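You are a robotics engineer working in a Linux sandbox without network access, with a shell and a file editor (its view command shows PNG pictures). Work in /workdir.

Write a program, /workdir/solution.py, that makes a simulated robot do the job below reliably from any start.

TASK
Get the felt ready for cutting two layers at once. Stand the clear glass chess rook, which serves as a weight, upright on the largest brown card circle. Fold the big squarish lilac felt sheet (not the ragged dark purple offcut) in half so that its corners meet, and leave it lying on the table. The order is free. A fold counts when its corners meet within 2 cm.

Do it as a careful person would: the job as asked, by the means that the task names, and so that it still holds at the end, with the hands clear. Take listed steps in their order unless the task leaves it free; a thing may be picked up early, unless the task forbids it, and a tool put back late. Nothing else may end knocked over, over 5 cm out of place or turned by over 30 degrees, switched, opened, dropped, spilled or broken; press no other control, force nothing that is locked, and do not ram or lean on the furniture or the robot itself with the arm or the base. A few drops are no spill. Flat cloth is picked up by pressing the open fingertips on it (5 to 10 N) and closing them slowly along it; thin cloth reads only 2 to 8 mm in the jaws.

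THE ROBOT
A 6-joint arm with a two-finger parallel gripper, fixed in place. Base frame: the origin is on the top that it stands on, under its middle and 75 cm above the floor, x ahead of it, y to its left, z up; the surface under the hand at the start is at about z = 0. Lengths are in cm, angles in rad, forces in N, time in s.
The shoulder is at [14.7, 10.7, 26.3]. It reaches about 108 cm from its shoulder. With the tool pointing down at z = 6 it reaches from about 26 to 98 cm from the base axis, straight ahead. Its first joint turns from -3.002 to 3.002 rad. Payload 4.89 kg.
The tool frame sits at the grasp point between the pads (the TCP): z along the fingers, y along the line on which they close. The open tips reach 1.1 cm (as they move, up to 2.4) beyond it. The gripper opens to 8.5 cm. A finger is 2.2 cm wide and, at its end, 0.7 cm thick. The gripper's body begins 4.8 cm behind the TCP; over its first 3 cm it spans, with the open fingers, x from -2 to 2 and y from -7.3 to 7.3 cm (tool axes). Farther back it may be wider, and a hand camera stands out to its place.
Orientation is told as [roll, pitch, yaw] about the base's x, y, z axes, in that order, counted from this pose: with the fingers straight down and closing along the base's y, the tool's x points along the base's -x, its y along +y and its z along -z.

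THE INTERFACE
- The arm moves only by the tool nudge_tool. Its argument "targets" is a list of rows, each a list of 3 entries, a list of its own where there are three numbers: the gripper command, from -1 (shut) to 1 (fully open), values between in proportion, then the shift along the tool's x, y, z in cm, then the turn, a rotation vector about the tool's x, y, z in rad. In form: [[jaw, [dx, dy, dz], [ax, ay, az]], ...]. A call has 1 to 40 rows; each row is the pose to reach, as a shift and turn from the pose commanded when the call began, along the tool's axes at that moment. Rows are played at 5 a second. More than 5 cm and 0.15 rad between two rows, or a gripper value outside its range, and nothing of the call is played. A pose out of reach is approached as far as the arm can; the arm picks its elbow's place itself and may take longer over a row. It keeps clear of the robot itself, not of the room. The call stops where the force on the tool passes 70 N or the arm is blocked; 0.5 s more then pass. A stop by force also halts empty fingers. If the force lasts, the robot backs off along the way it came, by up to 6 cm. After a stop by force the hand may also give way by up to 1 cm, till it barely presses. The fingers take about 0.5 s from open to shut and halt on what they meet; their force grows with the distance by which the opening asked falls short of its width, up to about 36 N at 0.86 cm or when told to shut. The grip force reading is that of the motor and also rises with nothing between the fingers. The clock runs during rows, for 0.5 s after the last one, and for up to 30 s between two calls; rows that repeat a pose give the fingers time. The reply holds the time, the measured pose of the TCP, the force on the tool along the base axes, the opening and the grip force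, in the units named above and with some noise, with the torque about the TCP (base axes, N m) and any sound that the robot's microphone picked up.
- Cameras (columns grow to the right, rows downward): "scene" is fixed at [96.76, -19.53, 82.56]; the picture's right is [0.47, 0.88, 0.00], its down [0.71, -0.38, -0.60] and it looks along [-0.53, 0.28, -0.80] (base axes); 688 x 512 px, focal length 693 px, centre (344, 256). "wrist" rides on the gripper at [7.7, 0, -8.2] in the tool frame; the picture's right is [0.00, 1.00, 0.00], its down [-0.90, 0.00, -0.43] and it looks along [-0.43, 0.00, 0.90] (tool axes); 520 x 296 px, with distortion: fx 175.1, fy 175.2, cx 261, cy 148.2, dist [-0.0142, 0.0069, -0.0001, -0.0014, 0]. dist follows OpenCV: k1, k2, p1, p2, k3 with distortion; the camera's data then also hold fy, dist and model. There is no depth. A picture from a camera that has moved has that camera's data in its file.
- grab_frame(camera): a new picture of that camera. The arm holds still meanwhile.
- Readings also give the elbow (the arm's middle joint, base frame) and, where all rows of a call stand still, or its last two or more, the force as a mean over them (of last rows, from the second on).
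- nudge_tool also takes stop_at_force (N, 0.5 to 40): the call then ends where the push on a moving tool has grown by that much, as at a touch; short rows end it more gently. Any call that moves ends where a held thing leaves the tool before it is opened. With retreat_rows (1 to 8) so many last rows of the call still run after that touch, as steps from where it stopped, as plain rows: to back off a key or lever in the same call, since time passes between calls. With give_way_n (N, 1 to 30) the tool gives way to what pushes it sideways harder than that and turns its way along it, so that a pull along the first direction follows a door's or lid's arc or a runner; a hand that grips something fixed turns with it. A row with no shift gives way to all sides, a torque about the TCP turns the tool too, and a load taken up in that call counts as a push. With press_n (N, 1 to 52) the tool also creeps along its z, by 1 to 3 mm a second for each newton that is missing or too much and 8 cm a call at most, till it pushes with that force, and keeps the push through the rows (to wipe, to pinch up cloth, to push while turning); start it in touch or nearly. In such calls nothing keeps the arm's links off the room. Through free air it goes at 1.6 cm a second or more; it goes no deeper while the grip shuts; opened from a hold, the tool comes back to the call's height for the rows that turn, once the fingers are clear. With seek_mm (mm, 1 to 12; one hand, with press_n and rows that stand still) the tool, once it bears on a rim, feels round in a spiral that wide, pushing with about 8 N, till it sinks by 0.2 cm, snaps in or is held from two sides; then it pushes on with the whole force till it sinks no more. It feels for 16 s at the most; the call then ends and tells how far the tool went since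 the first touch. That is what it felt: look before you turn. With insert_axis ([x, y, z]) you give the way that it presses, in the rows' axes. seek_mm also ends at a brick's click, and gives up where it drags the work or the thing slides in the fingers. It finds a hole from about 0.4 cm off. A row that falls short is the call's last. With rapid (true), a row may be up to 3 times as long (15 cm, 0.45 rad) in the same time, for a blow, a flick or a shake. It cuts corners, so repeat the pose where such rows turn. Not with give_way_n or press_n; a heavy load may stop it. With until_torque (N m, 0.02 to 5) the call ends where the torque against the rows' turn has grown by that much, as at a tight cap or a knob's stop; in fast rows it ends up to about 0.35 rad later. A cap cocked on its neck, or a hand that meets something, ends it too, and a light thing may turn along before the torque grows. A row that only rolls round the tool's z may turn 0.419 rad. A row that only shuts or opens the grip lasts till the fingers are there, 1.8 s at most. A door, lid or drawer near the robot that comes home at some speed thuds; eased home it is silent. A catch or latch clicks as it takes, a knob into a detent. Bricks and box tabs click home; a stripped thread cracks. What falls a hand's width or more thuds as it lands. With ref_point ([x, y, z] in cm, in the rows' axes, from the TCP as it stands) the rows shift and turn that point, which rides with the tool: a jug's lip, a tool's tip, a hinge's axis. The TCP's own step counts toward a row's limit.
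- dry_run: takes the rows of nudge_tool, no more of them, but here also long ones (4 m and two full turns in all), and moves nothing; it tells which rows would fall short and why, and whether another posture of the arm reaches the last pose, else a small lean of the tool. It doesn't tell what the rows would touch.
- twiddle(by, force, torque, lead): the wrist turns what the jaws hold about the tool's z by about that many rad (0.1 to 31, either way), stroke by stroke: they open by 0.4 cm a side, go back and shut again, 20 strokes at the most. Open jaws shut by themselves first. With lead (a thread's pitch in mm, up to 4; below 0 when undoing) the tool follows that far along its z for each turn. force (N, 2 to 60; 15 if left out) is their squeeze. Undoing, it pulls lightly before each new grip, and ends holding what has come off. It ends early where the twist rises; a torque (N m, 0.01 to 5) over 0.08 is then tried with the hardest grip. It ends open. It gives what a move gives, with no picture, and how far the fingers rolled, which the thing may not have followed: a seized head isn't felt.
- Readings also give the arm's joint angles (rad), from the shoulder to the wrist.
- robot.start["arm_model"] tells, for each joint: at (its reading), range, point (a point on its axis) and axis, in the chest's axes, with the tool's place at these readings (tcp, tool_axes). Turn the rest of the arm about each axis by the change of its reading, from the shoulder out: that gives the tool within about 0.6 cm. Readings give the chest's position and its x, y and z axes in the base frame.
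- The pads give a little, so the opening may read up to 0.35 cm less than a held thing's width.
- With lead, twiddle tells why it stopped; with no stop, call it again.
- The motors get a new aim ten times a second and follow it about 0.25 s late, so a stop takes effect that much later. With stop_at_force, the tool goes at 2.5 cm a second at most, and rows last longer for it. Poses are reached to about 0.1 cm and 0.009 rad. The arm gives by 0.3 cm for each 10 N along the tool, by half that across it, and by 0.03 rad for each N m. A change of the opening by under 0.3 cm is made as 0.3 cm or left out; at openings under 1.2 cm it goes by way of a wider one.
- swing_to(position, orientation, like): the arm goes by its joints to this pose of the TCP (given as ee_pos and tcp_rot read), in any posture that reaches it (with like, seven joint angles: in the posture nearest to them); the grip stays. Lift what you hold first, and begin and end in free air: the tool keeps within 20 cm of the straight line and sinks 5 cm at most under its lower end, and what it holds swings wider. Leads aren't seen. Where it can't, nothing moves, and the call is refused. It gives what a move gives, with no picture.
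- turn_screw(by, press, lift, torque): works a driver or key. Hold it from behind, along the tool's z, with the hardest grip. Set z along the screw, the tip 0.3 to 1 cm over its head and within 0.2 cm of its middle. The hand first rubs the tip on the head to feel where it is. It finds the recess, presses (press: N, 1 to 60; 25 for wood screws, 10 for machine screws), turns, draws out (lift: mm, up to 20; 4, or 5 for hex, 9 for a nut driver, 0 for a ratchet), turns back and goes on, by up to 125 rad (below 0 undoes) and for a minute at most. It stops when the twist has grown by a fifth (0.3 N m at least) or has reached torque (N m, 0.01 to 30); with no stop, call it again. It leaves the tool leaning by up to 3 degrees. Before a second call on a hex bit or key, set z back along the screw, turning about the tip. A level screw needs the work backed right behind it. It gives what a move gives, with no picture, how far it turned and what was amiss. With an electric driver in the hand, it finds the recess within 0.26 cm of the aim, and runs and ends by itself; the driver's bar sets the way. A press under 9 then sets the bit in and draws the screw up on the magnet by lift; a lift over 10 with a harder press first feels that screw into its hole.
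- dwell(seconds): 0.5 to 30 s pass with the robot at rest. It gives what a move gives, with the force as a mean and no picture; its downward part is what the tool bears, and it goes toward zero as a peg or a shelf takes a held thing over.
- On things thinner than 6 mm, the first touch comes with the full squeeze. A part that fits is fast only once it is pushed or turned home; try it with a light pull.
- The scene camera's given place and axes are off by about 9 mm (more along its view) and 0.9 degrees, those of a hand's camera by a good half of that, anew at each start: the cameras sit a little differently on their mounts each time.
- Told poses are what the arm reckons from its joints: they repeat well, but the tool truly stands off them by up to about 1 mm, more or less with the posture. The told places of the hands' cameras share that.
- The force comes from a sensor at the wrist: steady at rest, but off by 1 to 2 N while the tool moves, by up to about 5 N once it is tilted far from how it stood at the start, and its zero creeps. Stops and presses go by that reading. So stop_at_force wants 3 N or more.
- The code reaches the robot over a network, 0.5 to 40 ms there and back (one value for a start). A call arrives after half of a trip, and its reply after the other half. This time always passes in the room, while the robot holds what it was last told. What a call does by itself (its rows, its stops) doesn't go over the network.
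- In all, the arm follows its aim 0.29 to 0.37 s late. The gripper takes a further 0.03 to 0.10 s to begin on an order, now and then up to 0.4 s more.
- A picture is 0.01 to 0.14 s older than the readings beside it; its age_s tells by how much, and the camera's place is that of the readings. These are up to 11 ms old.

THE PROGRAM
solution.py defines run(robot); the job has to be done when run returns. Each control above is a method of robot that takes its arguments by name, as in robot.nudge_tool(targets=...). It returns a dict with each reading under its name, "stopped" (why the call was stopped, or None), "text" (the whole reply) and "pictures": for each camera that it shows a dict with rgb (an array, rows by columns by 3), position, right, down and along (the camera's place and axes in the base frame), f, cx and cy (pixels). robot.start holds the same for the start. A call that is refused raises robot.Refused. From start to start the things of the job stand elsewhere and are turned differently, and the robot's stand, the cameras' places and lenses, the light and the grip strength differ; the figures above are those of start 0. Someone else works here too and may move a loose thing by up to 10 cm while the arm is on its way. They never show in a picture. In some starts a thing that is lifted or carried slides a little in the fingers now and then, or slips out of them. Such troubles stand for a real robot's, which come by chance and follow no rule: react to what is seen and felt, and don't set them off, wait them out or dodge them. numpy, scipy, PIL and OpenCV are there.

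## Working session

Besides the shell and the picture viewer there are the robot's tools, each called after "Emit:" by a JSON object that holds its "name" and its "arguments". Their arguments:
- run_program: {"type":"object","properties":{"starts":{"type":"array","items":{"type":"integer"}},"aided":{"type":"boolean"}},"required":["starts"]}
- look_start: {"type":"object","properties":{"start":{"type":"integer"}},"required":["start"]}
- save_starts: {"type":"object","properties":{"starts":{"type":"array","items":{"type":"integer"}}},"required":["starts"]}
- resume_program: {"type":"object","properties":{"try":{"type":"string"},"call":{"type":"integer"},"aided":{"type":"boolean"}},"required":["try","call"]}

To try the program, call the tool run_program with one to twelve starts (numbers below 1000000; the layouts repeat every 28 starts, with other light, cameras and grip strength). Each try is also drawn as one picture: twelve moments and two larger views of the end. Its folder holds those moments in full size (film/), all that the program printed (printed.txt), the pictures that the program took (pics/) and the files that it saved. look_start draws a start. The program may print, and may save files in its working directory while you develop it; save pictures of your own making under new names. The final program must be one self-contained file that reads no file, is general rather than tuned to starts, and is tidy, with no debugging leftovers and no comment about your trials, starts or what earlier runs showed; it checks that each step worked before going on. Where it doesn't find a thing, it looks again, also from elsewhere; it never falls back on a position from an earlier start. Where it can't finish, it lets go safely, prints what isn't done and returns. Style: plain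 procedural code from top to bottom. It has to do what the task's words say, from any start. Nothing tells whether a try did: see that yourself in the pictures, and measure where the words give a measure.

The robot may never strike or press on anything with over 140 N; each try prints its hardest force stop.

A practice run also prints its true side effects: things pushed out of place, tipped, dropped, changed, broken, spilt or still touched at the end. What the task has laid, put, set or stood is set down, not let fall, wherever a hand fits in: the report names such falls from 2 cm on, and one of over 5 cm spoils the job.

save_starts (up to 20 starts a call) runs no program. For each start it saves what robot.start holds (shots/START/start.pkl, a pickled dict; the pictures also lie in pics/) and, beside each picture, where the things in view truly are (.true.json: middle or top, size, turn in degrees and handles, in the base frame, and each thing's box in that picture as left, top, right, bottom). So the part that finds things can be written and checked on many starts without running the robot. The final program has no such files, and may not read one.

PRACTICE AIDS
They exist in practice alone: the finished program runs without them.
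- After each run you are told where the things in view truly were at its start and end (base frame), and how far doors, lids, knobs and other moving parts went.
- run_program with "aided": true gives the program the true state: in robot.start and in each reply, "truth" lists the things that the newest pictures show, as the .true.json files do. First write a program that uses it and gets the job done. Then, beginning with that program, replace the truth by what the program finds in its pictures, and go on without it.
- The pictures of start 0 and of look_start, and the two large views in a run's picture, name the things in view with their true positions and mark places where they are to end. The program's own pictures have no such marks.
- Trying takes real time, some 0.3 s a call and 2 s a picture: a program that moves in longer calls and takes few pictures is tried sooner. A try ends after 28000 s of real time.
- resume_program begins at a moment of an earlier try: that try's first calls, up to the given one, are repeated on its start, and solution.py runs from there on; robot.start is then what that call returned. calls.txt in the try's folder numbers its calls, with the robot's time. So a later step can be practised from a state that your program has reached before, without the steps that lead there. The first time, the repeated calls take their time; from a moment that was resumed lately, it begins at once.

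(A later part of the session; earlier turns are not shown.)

```bash
cd /workdir && mkdir -p dev && cat > dev/sheet.py <<'E'
import pickle,json,numpy as np,cv2
for g in range(0,28,6):
    ims=[]
    for s in range(g,min(g+6,28)):
        d=pickle.load(open(f'shots/{s}/start.pkl','rb'))
        a=d['pictures']['scene']['rgb'].copy()
        b=d['pictures']['wrist']['rgb']
        c=np.zeros((512+296,688,3),np.uint8)
        c[:a.shape[0],:a.shape[1]]=a; c[512:512+b.shape[0],:b.shape[1]]=b
        cv2.putText(c,str(s),(560,600),0,2,(255,255,0),3)
        ims.append(c)
    while len(ims)<6: ims.append(ims[0]*0)
    m=np.vstack([np.hstack(ims[:3]),np.hstack(ims[3:])])
    cv2.imwrite(f'dev/ov{g}.png',m[:,:,::-1])
for s in range(28):
    d=pickle.load(open(f'shots/{s}/start.pkl','rb'))
    t=json.load(open(f'shots/{s}/pics/000_scene.true.json'))['things']
    print(s,d['ee_pos'],d['tcp_rot'],d['chest position'],d['pictures']['scene']['position'],d['pictures']['scene']['f'],d['pictures']['wrist']['f'],d['pictures']['scene']['rgb'].shape,d['pictures']['wrist']['rgb'].shape)
    for x in t:
        if any(k in x['name'] for k in ['rook','circle','felt','table']):
            print('    ',{k:v for k,v in x.items() if k not in('box','corners','lies_open')})
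    print('    ',sorted(set(x['name'] for x in t)))
E
python3 dev/sheet.py
```

```text
0 [51.11, -19.48, 26.87] [0.0, 0.0, 0.0] [-0.01, 0.0, 26.28] [ 96.76 -19.53  82.56] 692.8 175.1 (512, 688, 3) (296, 520, 3)
     {'name': 'glass chess rook', 'centre': [64.9, 7.8, 2.6], 'size': [2.9, 2.8, 4.9], 'yaw': 97.0, 'tilt': 0, 'foot_top_z': [0.1, 5.1]}
     {'name': 'large card circle', 'centre': [40.0, 0.0, 0.0], 'top_z': 0.0, 'own_corners': [[34.3, -5.7, 0.0], [45.7, -5.7, 0.0], [45.7, 5.7, 0.0], [34.3, 5.7, 0.0]]}
     {'name': 'lilac felt sheet', 'centre': [66.9, 0.9, 0.1], 'top_z': 0.3, 'own_corners': [[55.8, -8.5, 0.1], [77.4, -10.9, 0.2], [80.1, 10.0, 0.1], [53.6, 9.5, 0.1]]}
     {'name': 'craft table', 'top': [41.0, -30.8, 0.0], 'size': [184.0, 87.6], 'yaw': 0.0}
     ['brass pattern weight', 'button', 'craft table', 'framed magnet board', 'glass chess rook', 'large card circle', 'lilac felt sheet', 'pencil pot', 'thread spool', 'wooden spool tray', 'wooden stuffing stick']
1 [47.12, 5.64, 25.97] [0.0, 0.0, -0.002] [-0.0, -0.0, 26.3] [ 82.19 -42.42  77.97] 703.4 175.1 (512, 688, 3) (296, 520, 3)
     {'name': 'glass chess rook', 'centre': [69.4, 5.5, 2.6], 'size': [2.9, 2.8, 4.9], 'yaw': 1.0, 'tilt': 0, 'foot_top_z': [0.1, 5.1]}
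     {'name': 'large card circle', 'centre': [40.0, 0.0, 0.0], 'top_z': 0.0, 'own_corners': [[34.3, -5.7, 0.0], [45.7, -5.7, 0.0], [45.7, 5.7, 0.0], [34.3, 5.7, 0.0]]}
     {'name': 'lilac felt sheet', 'centre': [67.0, 1.0, 0.1], 'top_z': 0.4, 'own_corners': [[56.1, -8.6, 0.1], [77.7, -10.7, 0.2], [80.1, 10.2, 0.1], [53.7, 9.4, 0.1]]}
     {'name': 'craft table', 'top': [41.0, -30.8, 0.0], 'size': [184.0, 87.6], 'yaw': 0.0}
     ['brass pattern weight', 'craft table', 'crystal magnet', 'dome magnet', 'framed magnet board', 'glass chess rook', 'large card circle', 'lilac felt sheet', 'pencil pot', 'thread spool', 'wooden spool tray']
2 [46.72, -27.46, 25.81] [0.0, 0.0, -0.002] [0.0, -0.01, 26.29] [109.06 -41.46 114.67] 703.4 175.1 (512, 688, 3) (296, 520, 3)
     {'name': 'glass chess rook', 'centre': [60.1, 6.4, 2.6], 'size': [2.9, 2.8, 4.9], 'yaw': -29.0, 'tilt': 0, 'foot_top_z': [0.1, 5.1]}
     {'name': 'large card circle', 'centre': [40.0, 0.0, 0.0], 'top_z': 0.0, 'own_corners': [[34.3, -5.7, 0.0], [45.7, -5.7, 0.0], [45.7, 5.7, 0.0], [34.3, 5.7, 0.0]]}
     {'name': 'lilac felt sheet', 'centre': [66.9, 0.8, 0.1], 'top_z': 0.3, 'own_corners': [[55.9, -8.7, 0.1], [77.5, -11.0, 0.2], [80.2, 9.9, 0.1], [53.7, 9.3, 0.1]]}
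     {'name': 'craft table', 'top': [41.0, -30.8, 0.0], 'size': [184.0, 87.6], 'yaw': 0.0}
     {'name': 'small card circle', 'centre': [51.1, -45.4, 0.3], 'top_z': 0.3, 'own_corners': [[49.7, -46.8, 0.3], [52.5, -46.8, 0.3], [52.5, -44.1, 0.3], [49.7, -44.1, 0.3]]}
     {'name': 'medium card circle', 'centre': [45.7, -49.5, 0.3], 'top_z': 0.3, 'own_corners': [[43.5, -51.7, 0.3], [47.8, -51.7, 0.3], [47.8, -47.3, 0.3], [43.5, -47.3, 0.3]]}
     ['brass pattern weight', 'craft table', 'framed magnet board', 'glass chess rook', 'large card circle', 'lilac felt sheet', 'medium card circle', 'pencil pot', 'small card circle', 'thread spool', 'wooden spool tray', 'wooden stuffing stick']
3 [44.12, -45.35, 25.36] [-0.002, -0.002, 0.004] [-0.01, 0.01, 26.28] [108.89  24.82  61.61] 605.6 175.1 (512, 688, 3) (296, 520, 3)
     {'name': 'glass chess rook', 'centre': [69.1, -9.3, 2.6], 'size': [2.9, 2.8, 4.9], 'yaw': -136.0, 'tilt': 0, 'foot_top_z': [0.1, 5.1]}
     {'name': 'large card circle', 'centre': [35.0, 0.0, 0.0], 'top_z': 0.0, 'own_corners': [[29.3, -5.7, 0.0], [40.7, -5.7, 0.0], [40.7, 5.7, 0.0], [29.3, 5.7, 0.0]]}
     {'name': 'lilac felt sheet', 'centre': [62.0, 1.0, 0.1], 'top_z': 0.3, 'own_corners': [[51.0, -8.6, 0.1], [72.6, -10.7, 0.1], [75.1, 10.2, 0.1], [48.6, 9.4, 0.1]]}
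     {'name': 'craft table', 'top': [36.0, -30.8, 0.0], 'size': [184.0, 87.6], 'yaw': 0.0}
     {'name': 'small card circle', 'centre': [46.1, -45.4, 0.3], 'top_z': 0.3, 'own_corners': [[44.7, -46.8, 0.3], [47.5, -46.8, 0.3], [47.5, -44.1, 0.3], [44.7, -44.1, 0.3]]}
     {'name': 'medium card circle', 'centre': [40.7, -49.5, 0.3], 'top_z': 0.3, 'own_corners': [[38.5, -51.7, 0.3], [42.8, -51.7, 0.3], [42.8, -47.3, 0.3], [38.5, -47.3, 0.3]]}
     {'name': 'purple felt offcut', 'centre': [22.8, -44.4, 0.5], 'top_z': 0.9, 'own_corners': [[12.2, -47.7, 0.4], [32.9, -49.6, 0.4], [36.3, -37.5, 0.4], [9.8, -44.8, 0.3]]}
     ['brass pattern weight', 'craft table', 'cutting mat', 'drawing compass', 'framed magnet board', 'glass chess rook', 'large card circle', 'lilac felt sheet', 'medium card circle', 'metal ruler', 'purple felt offcut', 'short pencil', 'small card circle', 'thread spool', 'wooden stuffing stick']
4 [36.22, -27.27, 29.61] [0.0, 0.0, 0.0] [0.02, -0.0, 26.32] [37.75 62.13 64.13] 703.4 175.1 (512, 688, 3) (296, 520, 3)
     {'name': 'glass chess rook', 'centre': [79.2, 6.7, 2.6], 'size': [2.9, 2.8, 4.9], 'yaw': 165.0, 'tilt': 1, 'foot_top_z': [0.1, 5.1]}
     {'name': 'large card circle', 'centre': [40.0, 0.0, 0.0], 'top_z': 0.0, 'own_corners': [[34.3, -5.7, 0.0], [45.7, -5.7, 0.0], [45.7, 5.7, 0.0], [34.3, 5.7, 0.0]]}
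     {'name': 'lilac felt sheet', 'centre': [67.0, 1.0, 0.1], 'top_z': 0.3, 'own_corners': [[56.0, -8.6, 0.1], [77.6, -10.7, 0.2], [80.2, 10.2, 0.1], [53.7, 9.4, 0.1]]}
     {'name': 'craft table', 'top': [41.0, -30.8, 0.0], 'size': [184.0, 87.6], 'yaw': 0.0}
     ['bead-head pin', 'craft table', 'crystal magnet', 'dome magnet', 'framed magnet board', 'glass chess rook', 'large card circle', 'lilac felt sheet']
5 [46.76, 7.56, 27.94] [0.0, 0.0, 0.0] [0.0, -0.0, 26.31] [ 35.56 -51.9   75.33] 680.6 175.1 (512, 688, 3) (296, 520, 3)
     {'name': 'glass chess rook', 'centre': [74.2, 0.2, 2.6], 'size': [2.9, 2.8, 4.9], 'yaw': -146.0, 'tilt': 0, 'foot_top_z': [0.1, 5.1]}
     {'name': 'large card circle', 'centre': [40.0, 5.0, 0.0], 'top_z': 0.0, 'own_corners': [[34.3, -0.7, 0.0], [45.7, -0.7, 0.0], [45.7, 10.7, 0.0], [34.3, 10.7, 0.0]]}
     {'name': 'lilac felt sheet', 'centre': [67.2, 6.1, 0.1], 'top_z': 0.3, 'own_corners': [[56.0, -3.2, 0.1], [77.6, -5.8, 0.2], [80.5, 15.1, 0.1], [54.0, 14.8, 0.1]]}
     ['button tin lid', 'framed magnet board', 'glass chess rook', 'large card circle', 'lilac felt sheet', 'pencil pot', 'thread spool', 'wooden spool tray']
6 [60.47, -2.2, 23.95] [0.0, 0.0, 0.0] [0.02, 0.01, 26.3] [ 78.04 -54.74  61.95] 703.4 175.1 (512, 688, 3) (296, 520, 3)
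     {'name': 'glass chess rook', 'centre': [65.7, 5.7, 2.6], 'size': [2.9, 2.8, 4.9], 'yaw': -50.0, 'tilt': 0, 'foot_top_z': [0.1, 5.1]}
     {'name': 'large card circle', 'centre': [35.0, 5.0, 0.0], 'top_z': 0.0, 'own_corners': [[29.3, -0.7, 0.0], [40.7, -0.7, 0.0], [40.7, 10.7, 0.0], [29.3, 10.7, 0.0]]}
     {'name': 'lilac felt sheet', 'centre': [62.0, 6.0, 0.1], 'top_z': 0.4, 'own_corners': [[50.9, -3.5, 0.1], [72.5, -5.8, 0.2], [75.2, 15.1, 0.1], [48.7, 14.5, 0.1]]}
     {'name': 'craft table', 'top': [36.0, -25.8, 0.0], 'size': [184.0, 87.6], 'yaw': 0.0}
     ['button', 'button dish', 'button tin', 'button tin lid', 'craft table', 'glass chess rook', 'large card circle', 'lilac felt sheet', 'pencil pot', 'thread spool', 'wooden spool tray']
7 [61.03, -16.54, 24.12] [0.002, 0.0, -0.001] [0.0, -0.0, 26.29] [106.58   5.9   68.84] 637.6 175.1 (512, 688, 3) (296, 520, 3)
     {'name': 'glass chess rook', 'centre': [67.1, 8.1, 2.6], 'size': [2.9, 2.8, 4.9], 'yaw': 145.0, 'tilt': 0, 'foot_top_z': [0.1, 5.1]}
     {'name': 'large card circle', 'centre': [35.0, 0.0, 0.0], 'top_z': 0.0, 'own_corners': [[29.3, -5.7, 0.0], [40.7, -5.7, 0.0], [40.7, 5.7, 0.0], [29.3, 5.7, 0.0]]}
     {'name': 'lilac felt sheet', 'centre': [62.0, 0.9, 0.1], 'top_z': 0.4, 'own_corners': [[51.1, -8.8, 0.1], [72.7, -10.7, 0.2], [75.0, 10.2, 0.1], [48.6, 9.2, 0.1]]}
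     {'name': 'craft table', 'top': [36.0, -30.8, 0.0], 'size': [184.0, 87.6], 'yaw': 0.0}
     ['button', 'button dish', 'button tin', 'button tin lid', 'craft table', 'glass chess rook', 'large card circle', 'lilac felt sheet', 'thread spool', 'wooden spool tray']
8 [58.97, -11.09, 25.76] [0.0, 0.0, 0.0] [-0.0, -0.0, 26.3] [39.12 59.   73.76] 703.4 175.1 (512, 688, 3) (296, 520, 3)
     {'name': 'glass chess rook', 'centre': [59.9, 0.1, 2.6], 'size': [2.9, 2.8, 4.9], 'yaw': -17.0, 'tilt': 0, 'foot_top_z': [0.1, 5.1]}
     {'name': 'large card circle', 'centre': [40.0, 0.0, 0.0], 'top_z': 0.0, 'own_corners': [[34.3, -5.7, 0.0], [45.7, -5.7, 0.0], [45.7, 5.7, 0.0], [34.3, 5.7, 0.0]]}
     {'name': 'lilac felt sheet', 'centre': [67.0, 1.0, 0.1], 'top_z': 0.3, 'own_corners': [[56.0, -8.5, 0.1], [77.6, -10.7, 0.2], [80.2, 10.2, 0.1], [53.7, 9.4, 0.1]]}
     ['button', 'button dish', 'button tin', 'button tin lid', 'glass chess rook', 'large card circle', 'lilac felt sheet', 'pencil pot', 'thread spool', 'wooden spool tray']
9 [35.85, 28.61, 24.36] [0.0, 0.002, 0.0] [0.01, 0.01, 26.3] [103.47  44.98  61.82] 619.3 175.1 (512, 688, 3) (296, 520, 3)
     {'name': 'glass chess rook', 'centre': [56.0, 4.7, 2.6], 'size': [2.9, 2.8, 4.9], 'yaw': -135.0, 'tilt': 0, 'foot_top_z': [0.1, 5.1]}
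     {'name': 'large card circle', 'centre': [40.0, 0.0, 0.0], 'top_z': 0.0, 'own_corners': [[34.3, -5.7, 0.0], [45.7, -5.7, 0.0], [45.7, 5.7, 0.0], [34.3, 5.7, 0.0]]}
     {'name': 'lilac felt sheet', 'centre': [67.0, 1.0, 0.1], 'top_z': 0.3, 'own_corners': [[55.9, -8.5, 0.1], [77.5, -10.9, 0.2], [80.2, 10.0, 0.1], [53.7, 9.5, 0.1]]}
     {'name': 'craft table', 'top': [41.0, -30.8, 0.0], 'size': [184.0, 87.6], 'yaw': 0.0}
     ['craft table', 'glass chess rook', 'large card circle', 'lilac felt sheet']
10 [55.46, -22.75, 33.34] [0.0, 0.0, 0.0] [0.0, 0.0, 26.31] [149.89 -24.32  74.87] 703.4 175.1 (512, 688, 3) (296, 520, 3)
     {'name': 'glass chess rook', 'centre': [57.4, 1.7, 2.6], 'size': [2.9, 2.8, 4.9], 'yaw': -53.0, 'tilt': 0, 'foot_top_z': [0.1, 5.1]}
     {'name': 'large card circle', 'centre': [40.0, 0.0, 0.0], 'top_z': 0.0, 'own_corners': [[34.3, -5.7, 0.0], [45.7, -5.7, 0.0], [45.7, 5.7, 0.0], [34.3, 5.7, 0.0]]}
     {'name': 'lilac felt sheet', 'centre': [67.0, 1.0, 0.1], 'top_z': 0.3, 'own_corners': [[56.0, -8.6, 0.1], [77.6, -10.7, 0.2], [80.1, 10.2, 0.1], [53.6, 9.3, 0.1]]}
     {'name': 'craft table', 'top': [41.0, -30.8, 0.0], 'size': [184.0, 87.6], 'yaw': 0.0}
     ['button', 'button dish', 'craft table', 'framed magnet board', 'glass chess rook', 'large card circle', 'lilac felt sheet', 'pencil pot', 'thread spool', 'wooden spool tray', 'wooden stuffing stick']
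11 [54.81, -27.11, 24.22] [0.0, 0.0, 0.0] [-0.0, -0.01, 26.29] [112.15  30.55  57.78] 615.4 175.1 (512, 688, 3) (296, 520, 3)
     {'name': 'glass chess rook', 'centre': [75.3, -2.8, 2.6], 'size': [2.9, 2.8, 4.9], 'yaw': 33.0, 'tilt': 0, 'foot_top_z': [0.1, 5.1]}
     {'name': 'large card circle', 'centre': [40.0, 0.0, 0.0], 'top_z': 0.0, 'own_corners': [[34.3, -5.7, 0.0], [45.7, -5.7, 0.0], [45.7, 5.7, 0.0], [34.3, 5.7, 0.0]]}
     {'name': 'lilac felt sheet', 'centre': [67.0, 1.2, 0.1], 'top_z': 0.3, 'own_corners': [[55.9, -8.2, 0.1], [77.5, -10.6, 0.2], [80.3, 10.2, 0.1], [53.8, 9.8, 0.1]]}
     {'name': 'craft table', 'top': [41.0, -30.8, 0.0], 'size': [184.0, 87.6], 'yaw': 0.0}
     ['brass pattern weight', 'button', 'button dish', 'craft table', 'glass chess rook', 'large card circle', 'lilac felt sheet', 'pencil pot', 'thread spool', 'wooden spool tray', 'wooden stuffing stick']
12 [45.3, 39.76, 29.07] [0.0, 0.0, 0.003] [-0.01, -0.01, 26.3] [79.61 66.1  69.74] 703.4 175.1 (512, 688, 3) (296, 520, 3)
     {'name': 'glass chess rook', 'centre': [62.8, -1.3, 2.6], 'size': [2.9, 2.8, 4.9], 'yaw': 142.0, 'tilt': 0, 'foot_top_z': [0.1, 5.1]}
     {'name': 'large card circle', 'centre': [40.0, 0.0, 0.0], 'top_z': 0.0, 'own_corners': [[34.3, -5.7, 0.0], [45.7, -5.7, 0.0], [45.7, 5.7, 0.0], [34.3, 5.7, 0.0]]}
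     {'name': 'lilac felt sheet', 'centre': [67.2, 1.2, 0.1], 'top_z': 0.4, 'own_corners': [[56.1, -8.2, 0.1], [77.6, -10.6, 0.2], [80.4, 10.2, 0.1], [53.9, 9.8, 0.1]]}
     ['glass chess rook', 'large card circle', 'lilac felt sheet']
13 [48.07, -28.45, 26.22] [0.0, 0.0, 0.0] [0.0, -0.0, 26.3] [108.09   2.22  76.43] 559.3 175.1 (512, 688, 3) (296, 520, 3)
     {'name': 'glass chess rook', 'centre': [71.4, 8.2, 2.6], 'size': [2.9, 2.8, 4.9], 'yaw': 51.0, 'tilt': 0, 'foot_top_z': [0.1, 5.1]}
     {'name': 'large card circle', 'centre': [40.0, 0.0, 0.0], 'top_z': 0.0, 'own_corners': [[34.3, -5.7, 0.0], [45.7, -5.7, 0.0], [45.7, 5.7, 0.0], [34.3, 5.7, 0.0]]}
     {'name': 'lilac felt sheet', 'centre': [67.0, 1.0, 0.1], 'top_z': 0.4, 'own_corners': [[56.0, -8.5, 0.1], [77.6, -10.7, 0.2], [80.1, 10.2, 0.1], [53.6, 9.5, 0.1]]}
     {'name': 'craft table', 'top': [41.0, -30.8, 0.0], 'size': [184.0, 87.6], 'yaw': 0.0}
     {'name': 'small card circle', 'centre': [51.1, -45.4, 0.3], 'top_z': 0.3, 'own_corners': [[49.7, -46.8, 0.3], [52.5, -46.8, 0.3], [52.5, -44.1, 0.3], [49.7, -44.1, 0.3]]}
     {'name': 'medium card circle', 'centre': [45.7, -49.5, 0.3], 'top_z': 0.3, 'own_corners': [[43.5, -51.7, 0.3], [47.8, -51.7, 0.3], [47.8, -47.3, 0.3], [43.5, -47.3, 0.3]]}
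     ['brass pattern weight', 'craft table', 'framed magnet board', 'glass chess rook', 'large card circle', 'lilac felt sheet', 'medium card circle', 'pencil pot', 'small card circle', 'thread spool', 'wooden spool tray', 'wooden stuffing stick']
14 [40.99, 40.64, 26.01] [0.0, 0.0, 0.0] [0.0, -0.02, 26.29] [90.45 37.45 77.45] 605.6 175.1 (512, 688, 3) (296, 520, 3)
     {'name': 'glass chess rook', 'centre': [51.8, 9.5, 2.6], 'size': [2.9, 2.8, 4.9], 'yaw': -129.0, 'tilt': 0, 'foot_top_z': [0.1, 5.1]}
     {'name': 'large card circle', 'centre': [35.0, 0.0, 0.0], 'top_z': 0.0, 'own_corners': [[29.3, -5.7, 0.0], [40.7, -5.7, 0.0], [40.7, 5.7, 0.0], [29.3, 5.7, 0.0]]}
     {'name': 'lilac felt sheet', 'centre': [62.0, 1.0, 0.1], 'top_z': 0.3, 'own_corners': [[51.0, -8.5, 0.1], [72.7, -10.7, 0.2], [75.2, 10.2, 0.1], [48.7, 9.4, 0.1]]}
     {'name': 'craft table', 'top': [36.0, -30.8, 0.0], 'size': [184.0, 87.6], 'yaw': 0.0}
     ['craft table', 'glass chess rook', 'large card circle', 'lilac felt sheet']
15 [42.6, -35.96, 31.3] [0.0, 0.0, 0.0] [0.0, 0.01, 26.29] [ 74.77 -61.75  82.8 ] 703.4 175.1 (512, 688, 3) (296, 520, 3)
     {'name': 'glass chess rook', 'centre': [70.3, -7.7, 2.6], 'size': [2.9, 2.8, 4.9], 'yaw': 89.0, 'tilt': 0, 'foot_top_z': [0.1, 5.1]}
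     {'name': 'large card circle', 'centre': [40.0, 0.0, 0.0], 'top_z': 0.0, 'own_corners': [[34.3, -5.7, 0.0], [45.7, -5.7, 0.0], [45.7, 5.7, 0.0], [34.3, 5.7, 0.0]]}
     {'name': 'lilac felt sheet', 'centre': [66.9, 1.2, 0.1], 'top_z': 0.3, 'own_corners': [[56.2, -8.6, 0.1], [77.8, -10.3, 0.2], [79.9, 10.6, 0.1], [53.4, 9.3, 0.1]]}
     {'name': 'craft table', 'top': [41.0, -30.8, 0.0], 'size': [184.0, 87.6], 'yaw': 0.0}
     {'name': 'small card circle', 'centre': [51.1, -45.4, 0.3], 'top_z': 0.3, 'own_corners': [[49.7, -46.8, 0.3], [52.5, -46.8, 0.3], [52.5, -44.1, 0.3], [49.7, -44.1, 0.3]]}
     {'name': 'medium card circle', 'centre': [45.7, -49.5, 0.3], 'top_z': 0.3, 'own_corners': [[43.5, -51.7, 0.3], [47.8, -51.7, 0.3], [47.8, -47.3, 0.3], [43.5, -47.3, 0.3]]}
     ['bead-head pin', 'brass pattern weight', 'craft table', 'crystal magnet', 'dome magnet', 'drawing compass', 'framed magnet board', 'glass chess rook', 'large card circle', 'lilac felt sheet', 'medium card circle', 'pencil pot', 'short pencil', 'small card circle', 'wooden stuffing stick']
16 [51.12, 26.5, 24.59] [0.0, -0.002, 0.0] [0.01, 0.01, 26.29] [ 90.5  -32.25  71.98] 703.4 175.1 (512, 688, 3) (296, 520, 3)
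     {'name': 'glass chess rook', 'centre': [73.0, -3.9, 2.6], 'size': [2.9, 2.8, 4.9], 'yaw': 68.0, 'tilt': 0, 'foot_top_z': [0.1, 5.1]}
     {'name': 'large card circle', 'centre': [40.0, 0.0, 0.0], 'top_z': 0.0, 'own_corners': [[34.3, -5.7, 0.0], [45.7, -5.7, 0.0], [45.7, 5.7, 0.0], [34.3, 5.7, 0.0]]}
     {'name': 'lilac felt sheet', 'centre': [67.0, 0.9, 0.1], 'top_z': 0.3, 'own_corners': [[56.1, -8.7, 0.1], [77.7, -10.7, 0.2], [80.2, 10.1, 0.1], [53.7, 9.3, 0.1]]}
     {'name': 'craft table', 'top': [41.0, -30.8, 0.0], 'size': [184.0, 87.6], 'yaw': 0.0}
     ['craft table', 'glass chess rook', 'large card circle', 'lilac felt sheet']
17 [40.72, 39.63, 27.74] [-0.002, 0.0, 0.0] [0.01, 0.0, 26.31] [76.82 61.73 72.62] 703.4 175.1 (512, 688, 3) (296, 520, 3)
     {'name': 'glass chess rook', 'centre': [74.1, 4.4, 2.6], 'size': [2.9, 2.8, 4.9], 'yaw': -112.0, 'tilt': 5, 'foot_top_z': [0.0, 5.2]}
     {'name': 'large card circle', 'centre': [35.0, 0.0, 0.0], 'top_z': 0.0, 'own_corners': [[29.3, -5.7, 0.0], [40.7, -5.7, 0.0], [40.7, 5.7, 0.0], [29.3, 5.7, 0.0]]}
     {'name': 'lilac felt sheet', 'centre': [61.8, 1.0, 0.1], 'top_z': 0.4, 'own_corners': [[51.0, -8.7, 0.1], [72.6, -10.6, 0.2], [74.9, 10.2, 0.1], [48.4, 9.2, 0.1]]}
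     {'name': 'craft table', 'top': [36.0, -30.8, 0.0], 'size': [184.0, 87.6], 'yaw': 0.0}
     ['craft table', 'glass chess rook', 'large card circle', 'lilac felt sheet']
18 [44.53, -2.97, 28.95] [0.0, 0.0, 0.0] [-0.01, 0.01, 26.28] [86.03 51.38 68.82] 699.5 175.1 (512, 688, 3) (296, 520, 3)
     {'name': 'glass chess rook', 'centre': [65.7, 6.6, 2.6], 'size': [2.9, 2.8, 4.9], 'yaw': 8.0, 'tilt': 0, 'foot_top_z': [0.1, 5.1]}
     {'name': 'large card circle', 'centre': [35.0, 5.0, 0.0], 'top_z': 0.0, 'own_corners': [[29.3, -0.7, 0.0], [40.7, -0.7, 0.0], [40.7, 10.7, 0.0], [29.3, 10.7, 0.0]]}
     {'name': 'lilac felt sheet', 'centre': [62.0, 6.0, 0.1], 'top_z': 0.4, 'own_corners': [[51.0, -3.5, 0.1], [72.6, -5.7, 0.2], [75.2, 15.2, 0.1], [48.7, 14.5, 0.1]]}
     {'name': 'craft table', 'top': [36.0, -25.8, 0.0], 'size': [184.0, 87.6], 'yaw': 0.0}
     ['brass pattern weight', 'button', 'button tin', 'button tin lid', 'craft table', 'framed magnet board', 'glass chess rook', 'large card circle', 'lilac felt sheet', 'pencil pot', 'thread spool', 'wooden spool tray']
19 [38.99, -21.06, 27.35] [0.0, 0.0, 0.0] [-0.01, -0.0, 26.28] [97.47 24.78 77.61] 571.1 175.1 (512, 688, 3) (296, 520, 3)
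     {'name': 'glass chess rook', 'centre': [55.3, 4.8, 2.6], 'size': [2.9, 2.8, 4.9], 'yaw': -144.0, 'tilt': 0, 'foot_top_z': [0.1, 5.1]}
     {'name': 'large card circle', 'centre': [40.0, 0.0, 0.0], 'top_z': 0.0, 'own_corners': [[34.3, -5.7, 0.0], [45.7, -5.7, 0.0], [45.7, 5.7, 0.0], [34.3, 5.7, 0.0]]}
     {'name': 'lilac felt sheet', 'centre': [66.9, 1.0, 0.1], 'top_z': 0.3, 'own_corners': [[55.9, -8.6, 0.1], [77.5, -10.8, 0.2], [80.1, 10.1, 0.1], [53.6, 9.4, 0.1]]}
     {'name': 'craft table', 'top': [41.0, -30.8, 0.0], 'size': [184.0, 87.6], 'yaw': 0.0}
     ['brass pattern weight', 'craft table', 'drawing compass', 'framed magnet board', 'glass chess rook', 'large card circle', 'lilac felt sheet', 'pencil pot', 'pincushion', 'thread spool', 'wooden spool tray', 'wooden stuffing stick']
20 [51.8, 10.64, 26.92] [0.0, 0.0, -0.002] [0.0, -0.02, 26.29] [ 93.66 -11.26  83.9 ] 616.9 175.1 (512, 688, 3) (296, 520, 3)
     {'name': 'glass chess rook', 'centre': [74.4, 7.6, 2.6], 'size': [2.9, 2.8, 4.9], 'yaw': -38.0, 'tilt': 0, 'foot_top_z': [0.1, 5.1]}
     {'name': 'large card circle', 'centre': [40.0, 0.0, 0.0], 'top_z': 0.0, 'own_corners': [[34.3, -5.7, 0.0], [45.7, -5.7, 0.0], [45.7, 5.7, 0.0], [34.3, 5.7, 0.0]]}
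     {'name': 'lilac felt sheet', 'centre': [67.0, 1.0, 0.1], 'top_z': 0.4, 'own_corners': [[56.0, -8.7, 0.1], [77.7, -10.7, 0.2], [80.0, 10.2, 0.1], [53.6, 9.3, 0.1]]}
     {'name': 'craft table', 'top': [41.0, -30.8, 0.0], 'size': [184.0, 87.6], 'yaw': 0.0}
     ['craft table', 'glass chess rook', 'large card circle', 'lilac felt sheet', 'pencil pot', 'thread spool', 'wooden spool tray']
21 [44.47, 44.22, 29.55] [0.0, 0.0, 0.0] [-0.01, 0.0, 26.29] [81.28 78.63 56.07] 703.4 175.1 (512, 688, 3) (296, 520, 3)
     {'name': 'glass chess rook', 'centre': [70.8, 0.0, 2.6], 'size': [2.9, 2.8, 4.9], 'yaw': 141.0, 'tilt': 0, 'foot_top_z': [0.1, 5.1]}
     {'name': 'large card circle', 'centre': [35.0, 5.0, 0.0], 'top_z': 0.0, 'own_corners': [[29.3, -0.7, 0.0], [40.7, -0.7, 0.0], [40.7, 10.7, 0.0], [29.3, 10.7, 0.0]]}
     {'name': 'lilac felt sheet', 'centre': [61.9, 5.9, 0.1], 'top_z': 0.3, 'own_corners': [[50.9, -3.5, 0.1], [72.5, -5.9, 0.2], [75.2, 15.0, 0.1], [48.7, 14.5, 0.1]]}
     ['glass chess rook', 'large card circle', 'lilac felt sheet']
22 [49.51, 39.73, 24.98] [0.0, 0.0, -0.003] [0.0, -0.01, 26.28] [ 22.16 -47.33  64.62] 703.4 175.1 (512, 688, 3) (296, 520, 3)
     {'name': 'glass chess rook', 'centre': [57.9, 5.4, 2.6], 'size': [2.9, 2.8, 4.9], 'yaw': -123.0, 'tilt': 0, 'foot_top_z': [0.1, 5.1]}
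     {'name': 'large card circle', 'centre': [35.0, 0.0, 0.0], 'top_z': 0.0, 'own_corners': [[29.3, -5.7, 0.0], [40.7, -5.7, 0.0], [40.7, 5.7, 0.0], [29.3, 5.7, 0.0]]}
     {'name': 'lilac felt sheet', 'centre': [62.2, 1.1, 0.1], 'top_z': 0.3, 'own_corners': [[51.1, -8.3, 0.1], [72.6, -10.8, 0.2], [75.5, 10.1, 0.1], [49.0, 9.6, 0.1]]}
     ['glass chess rook', 'large card circle', 'lilac felt sheet']
23 [45.38, 16.96, 23.43] [0.0, 0.002, 0.0] [0.01, 0.0, 26.29] [ 27.9  -60.71  64.38] 703.4 175.1 (512, 688, 3) (296, 520, 3)
     {'name': 'glass chess rook', 'centre': [58.3, 7.0, 2.6], 'size': [2.9, 2.8, 4.9], 'yaw': -86.0, 'tilt': 0, 'foot_top_z': [0.1, 5.1]}
     {'name': 'large card circle', 'centre': [40.0, 0.0, 0.0], 'top_z': 0.0, 'own_corners': [[34.3, -5.7, 0.0], [45.7, -5.7, 0.0], [45.7, 5.7, 0.0], [34.3, 5.7, 0.0]]}
     {'name': 'lilac felt sheet', 'centre': [67.0, 1.1, 0.1], 'top_z': 0.3, 'own_corners': [[56.0, -8.3, 0.1], [77.5, -10.8, 0.2], [80.3, 10.1, 0.1], [53.8, 9.7, 0.1]]}
     ['glass chess rook', 'large card circle', 'lilac felt sheet', 'pencil pot', 'thread spool', 'wooden spool tray']
24 [61.25, 0.66, 25.93] [0.0, 0.0, 0.0] [0.01, -0.01, 26.3] [44.51 56.75 76.61] 620.2 175.1 (512, 688, 3) (296, 520, 3)
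     {'name': 'glass chess rook', 'centre': [69.9, -0.4, 2.6], 'size': [2.9, 2.8, 4.9], 'yaw': 73.0, 'tilt': 0, 'foot_top_z': [0.1, 5.1]}
     {'name': 'large card circle', 'centre': [40.0, 0.0, 0.0], 'top_z': 0.0, 'own_corners': [[34.3, -5.7, 0.0], [45.7, -5.7, 0.0], [45.7, 5.7, 0.0], [34.3, 5.7, 0.0]]}
     {'name': 'lilac felt sheet', 'centre': [67.0, 1.0, 0.1], 'top_z': 0.4, 'own_corners': [[56.0, -8.6, 0.1], [77.7, -10.6, 0.2], [80.1, 10.2, 0.1], [53.6, 9.4, 0.1]]}
     {'name': 'craft table', 'top': [41.0, -30.8, 0.0], 'size': [184.0, 87.6], 'yaw': 0.0}
     ['button', 'button dish', 'button tin', 'button tin lid', 'craft table', 'glass chess rook', 'large card circle', 'lilac felt sheet', 'pencil pot', 'thread spool', 'wooden spool tray']
25 [56.79, 19.42, 28.33] [0.0, 0.0, 0.0] [0.01, 0.01, 26.3] [ 24.95 -54.01  69.22] 703.4 175.1 (512, 688, 3) (296, 520, 3)
     {'name': 'glass chess rook', 'centre': [75.2, 8.3, 2.6], 'size': [2.9, 2.8, 4.9], 'yaw': 75.0, 'tilt': 0, 'foot_top_z': [0.1, 5.1]}
     {'name': 'large card circle', 'centre': [40.0, 0.0, 0.0], 'top_z': 0.0, 'own_corners': [[34.3, -5.7, 0.0], [45.7, -5.7, 0.0], [45.7, 5.7, 0.0], [34.3, 5.7, 0.0]]}
     {'name': 'lilac felt sheet', 'centre': [66.9, 0.9, 0.1], 'top_z': 0.2, 'own_corners': [[55.9, -8.7, 0.1], [77.5, -10.8, 0.2], [80.0, 10.1, 0.1], [53.5, 9.3, 0.1]]}
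     ['glass chess rook', 'large card circle', 'lilac felt sheet', 'pencil pot', 'thread spool']
26 [49.18, -30.07, 30.39] [0.0, 0.0, 0.0] [0.02, -0.01, 26.3] [114.84 -30.72  65.66] 703.4 175.1 (512, 688, 3) (296, 520, 3)
     {'name': 'glass chess rook', 'centre': [57.0, 8.0, 2.6], 'size': [2.9, 2.8, 4.9], 'yaw': -20.0, 'tilt': 0, 'foot_top_z': [0.1, 5.1]}
     {'name': 'large card circle', 'centre': [40.0, 0.0, 0.0], 'top_z': 0.0, 'own_corners': [[34.3, -5.7, 0.0], [45.7, -5.7, 0.0], [45.7, 5.7, 0.0], [34.3, 5.7, 0.0]]}
     {'name': 'lilac felt sheet', 'centre': [66.9, 1.0, 0.1], 'top_z': 0.3, 'own_corners': [[55.9, -8.6, 0.1], [77.5, -10.7, 0.2], [80.1, 10.2, 0.1], [53.6, 9.4, 0.1]]}
     {'name': 'craft table', 'top': [41.0, -30.8, 0.0], 'size': [184.0, 87.6], 'yaw': 0.0}
     {'name': 'small card circle', 'centre': [51.1, -45.4, 0.3], 'top_z': 0.3, 'own_corners': [[49.7, -46.8, 0.3], [52.5, -46.8, 0.3], [52.5, -44.1, 0.3], [49.7, -44.1, 0.3]]}
     ['bead-head pin', 'brass pattern weight', 'craft table', 'dome magnet', 'framed magnet board', 'glass chess rook', 'large card circle', 'lilac felt sheet', 'pencil pot', 'small card circle', 'thread spool', 'wooden stuffing stick']
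27 [58.63, 23.23, 33.2] [0.0, 0.0, 0.0] [0.01, -0.02, 26.29] [110.4   27.19  63.14] 581.4 175.1 (512, 688, 3) (296, 520, 3)
     {'name': 'glass chess rook', 'centre': [72.2, 3.7, 2.6], 'size': [2.9, 2.8, 4.9], 'yaw': -15.0, 'tilt': 0, 'foot_top_z': [0.1, 5.1]}
     {'name': 'large card circle', 'centre': [40.0, 0.0, 0.0], 'top_z': 0.0, 'own_corners': [[34.3, -5.7, 0.0], [45.7, -5.7, 0.0], [45.7, 5.7, 0.0], [34.3, 5.7, 0.0]]}
     {'name': 'lilac felt sheet', 'centre': [67.1, 1.0, 0.1], 'top_z': 0.4, 'own_corners': [[56.0, -8.5, 0.1], [77.6, -10.7, 0.2], [80.3, 10.1, 0.1], [53.8, 9.5, 0.1]]}
     {'name': 'craft table', 'top': [41.0, -30.8, 0.0], 'size': [184.0, 87.6], 'yaw': 0.0}
     ['craft table', 'glass chess rook', 'large card circle', 'lilac felt sheet']
```

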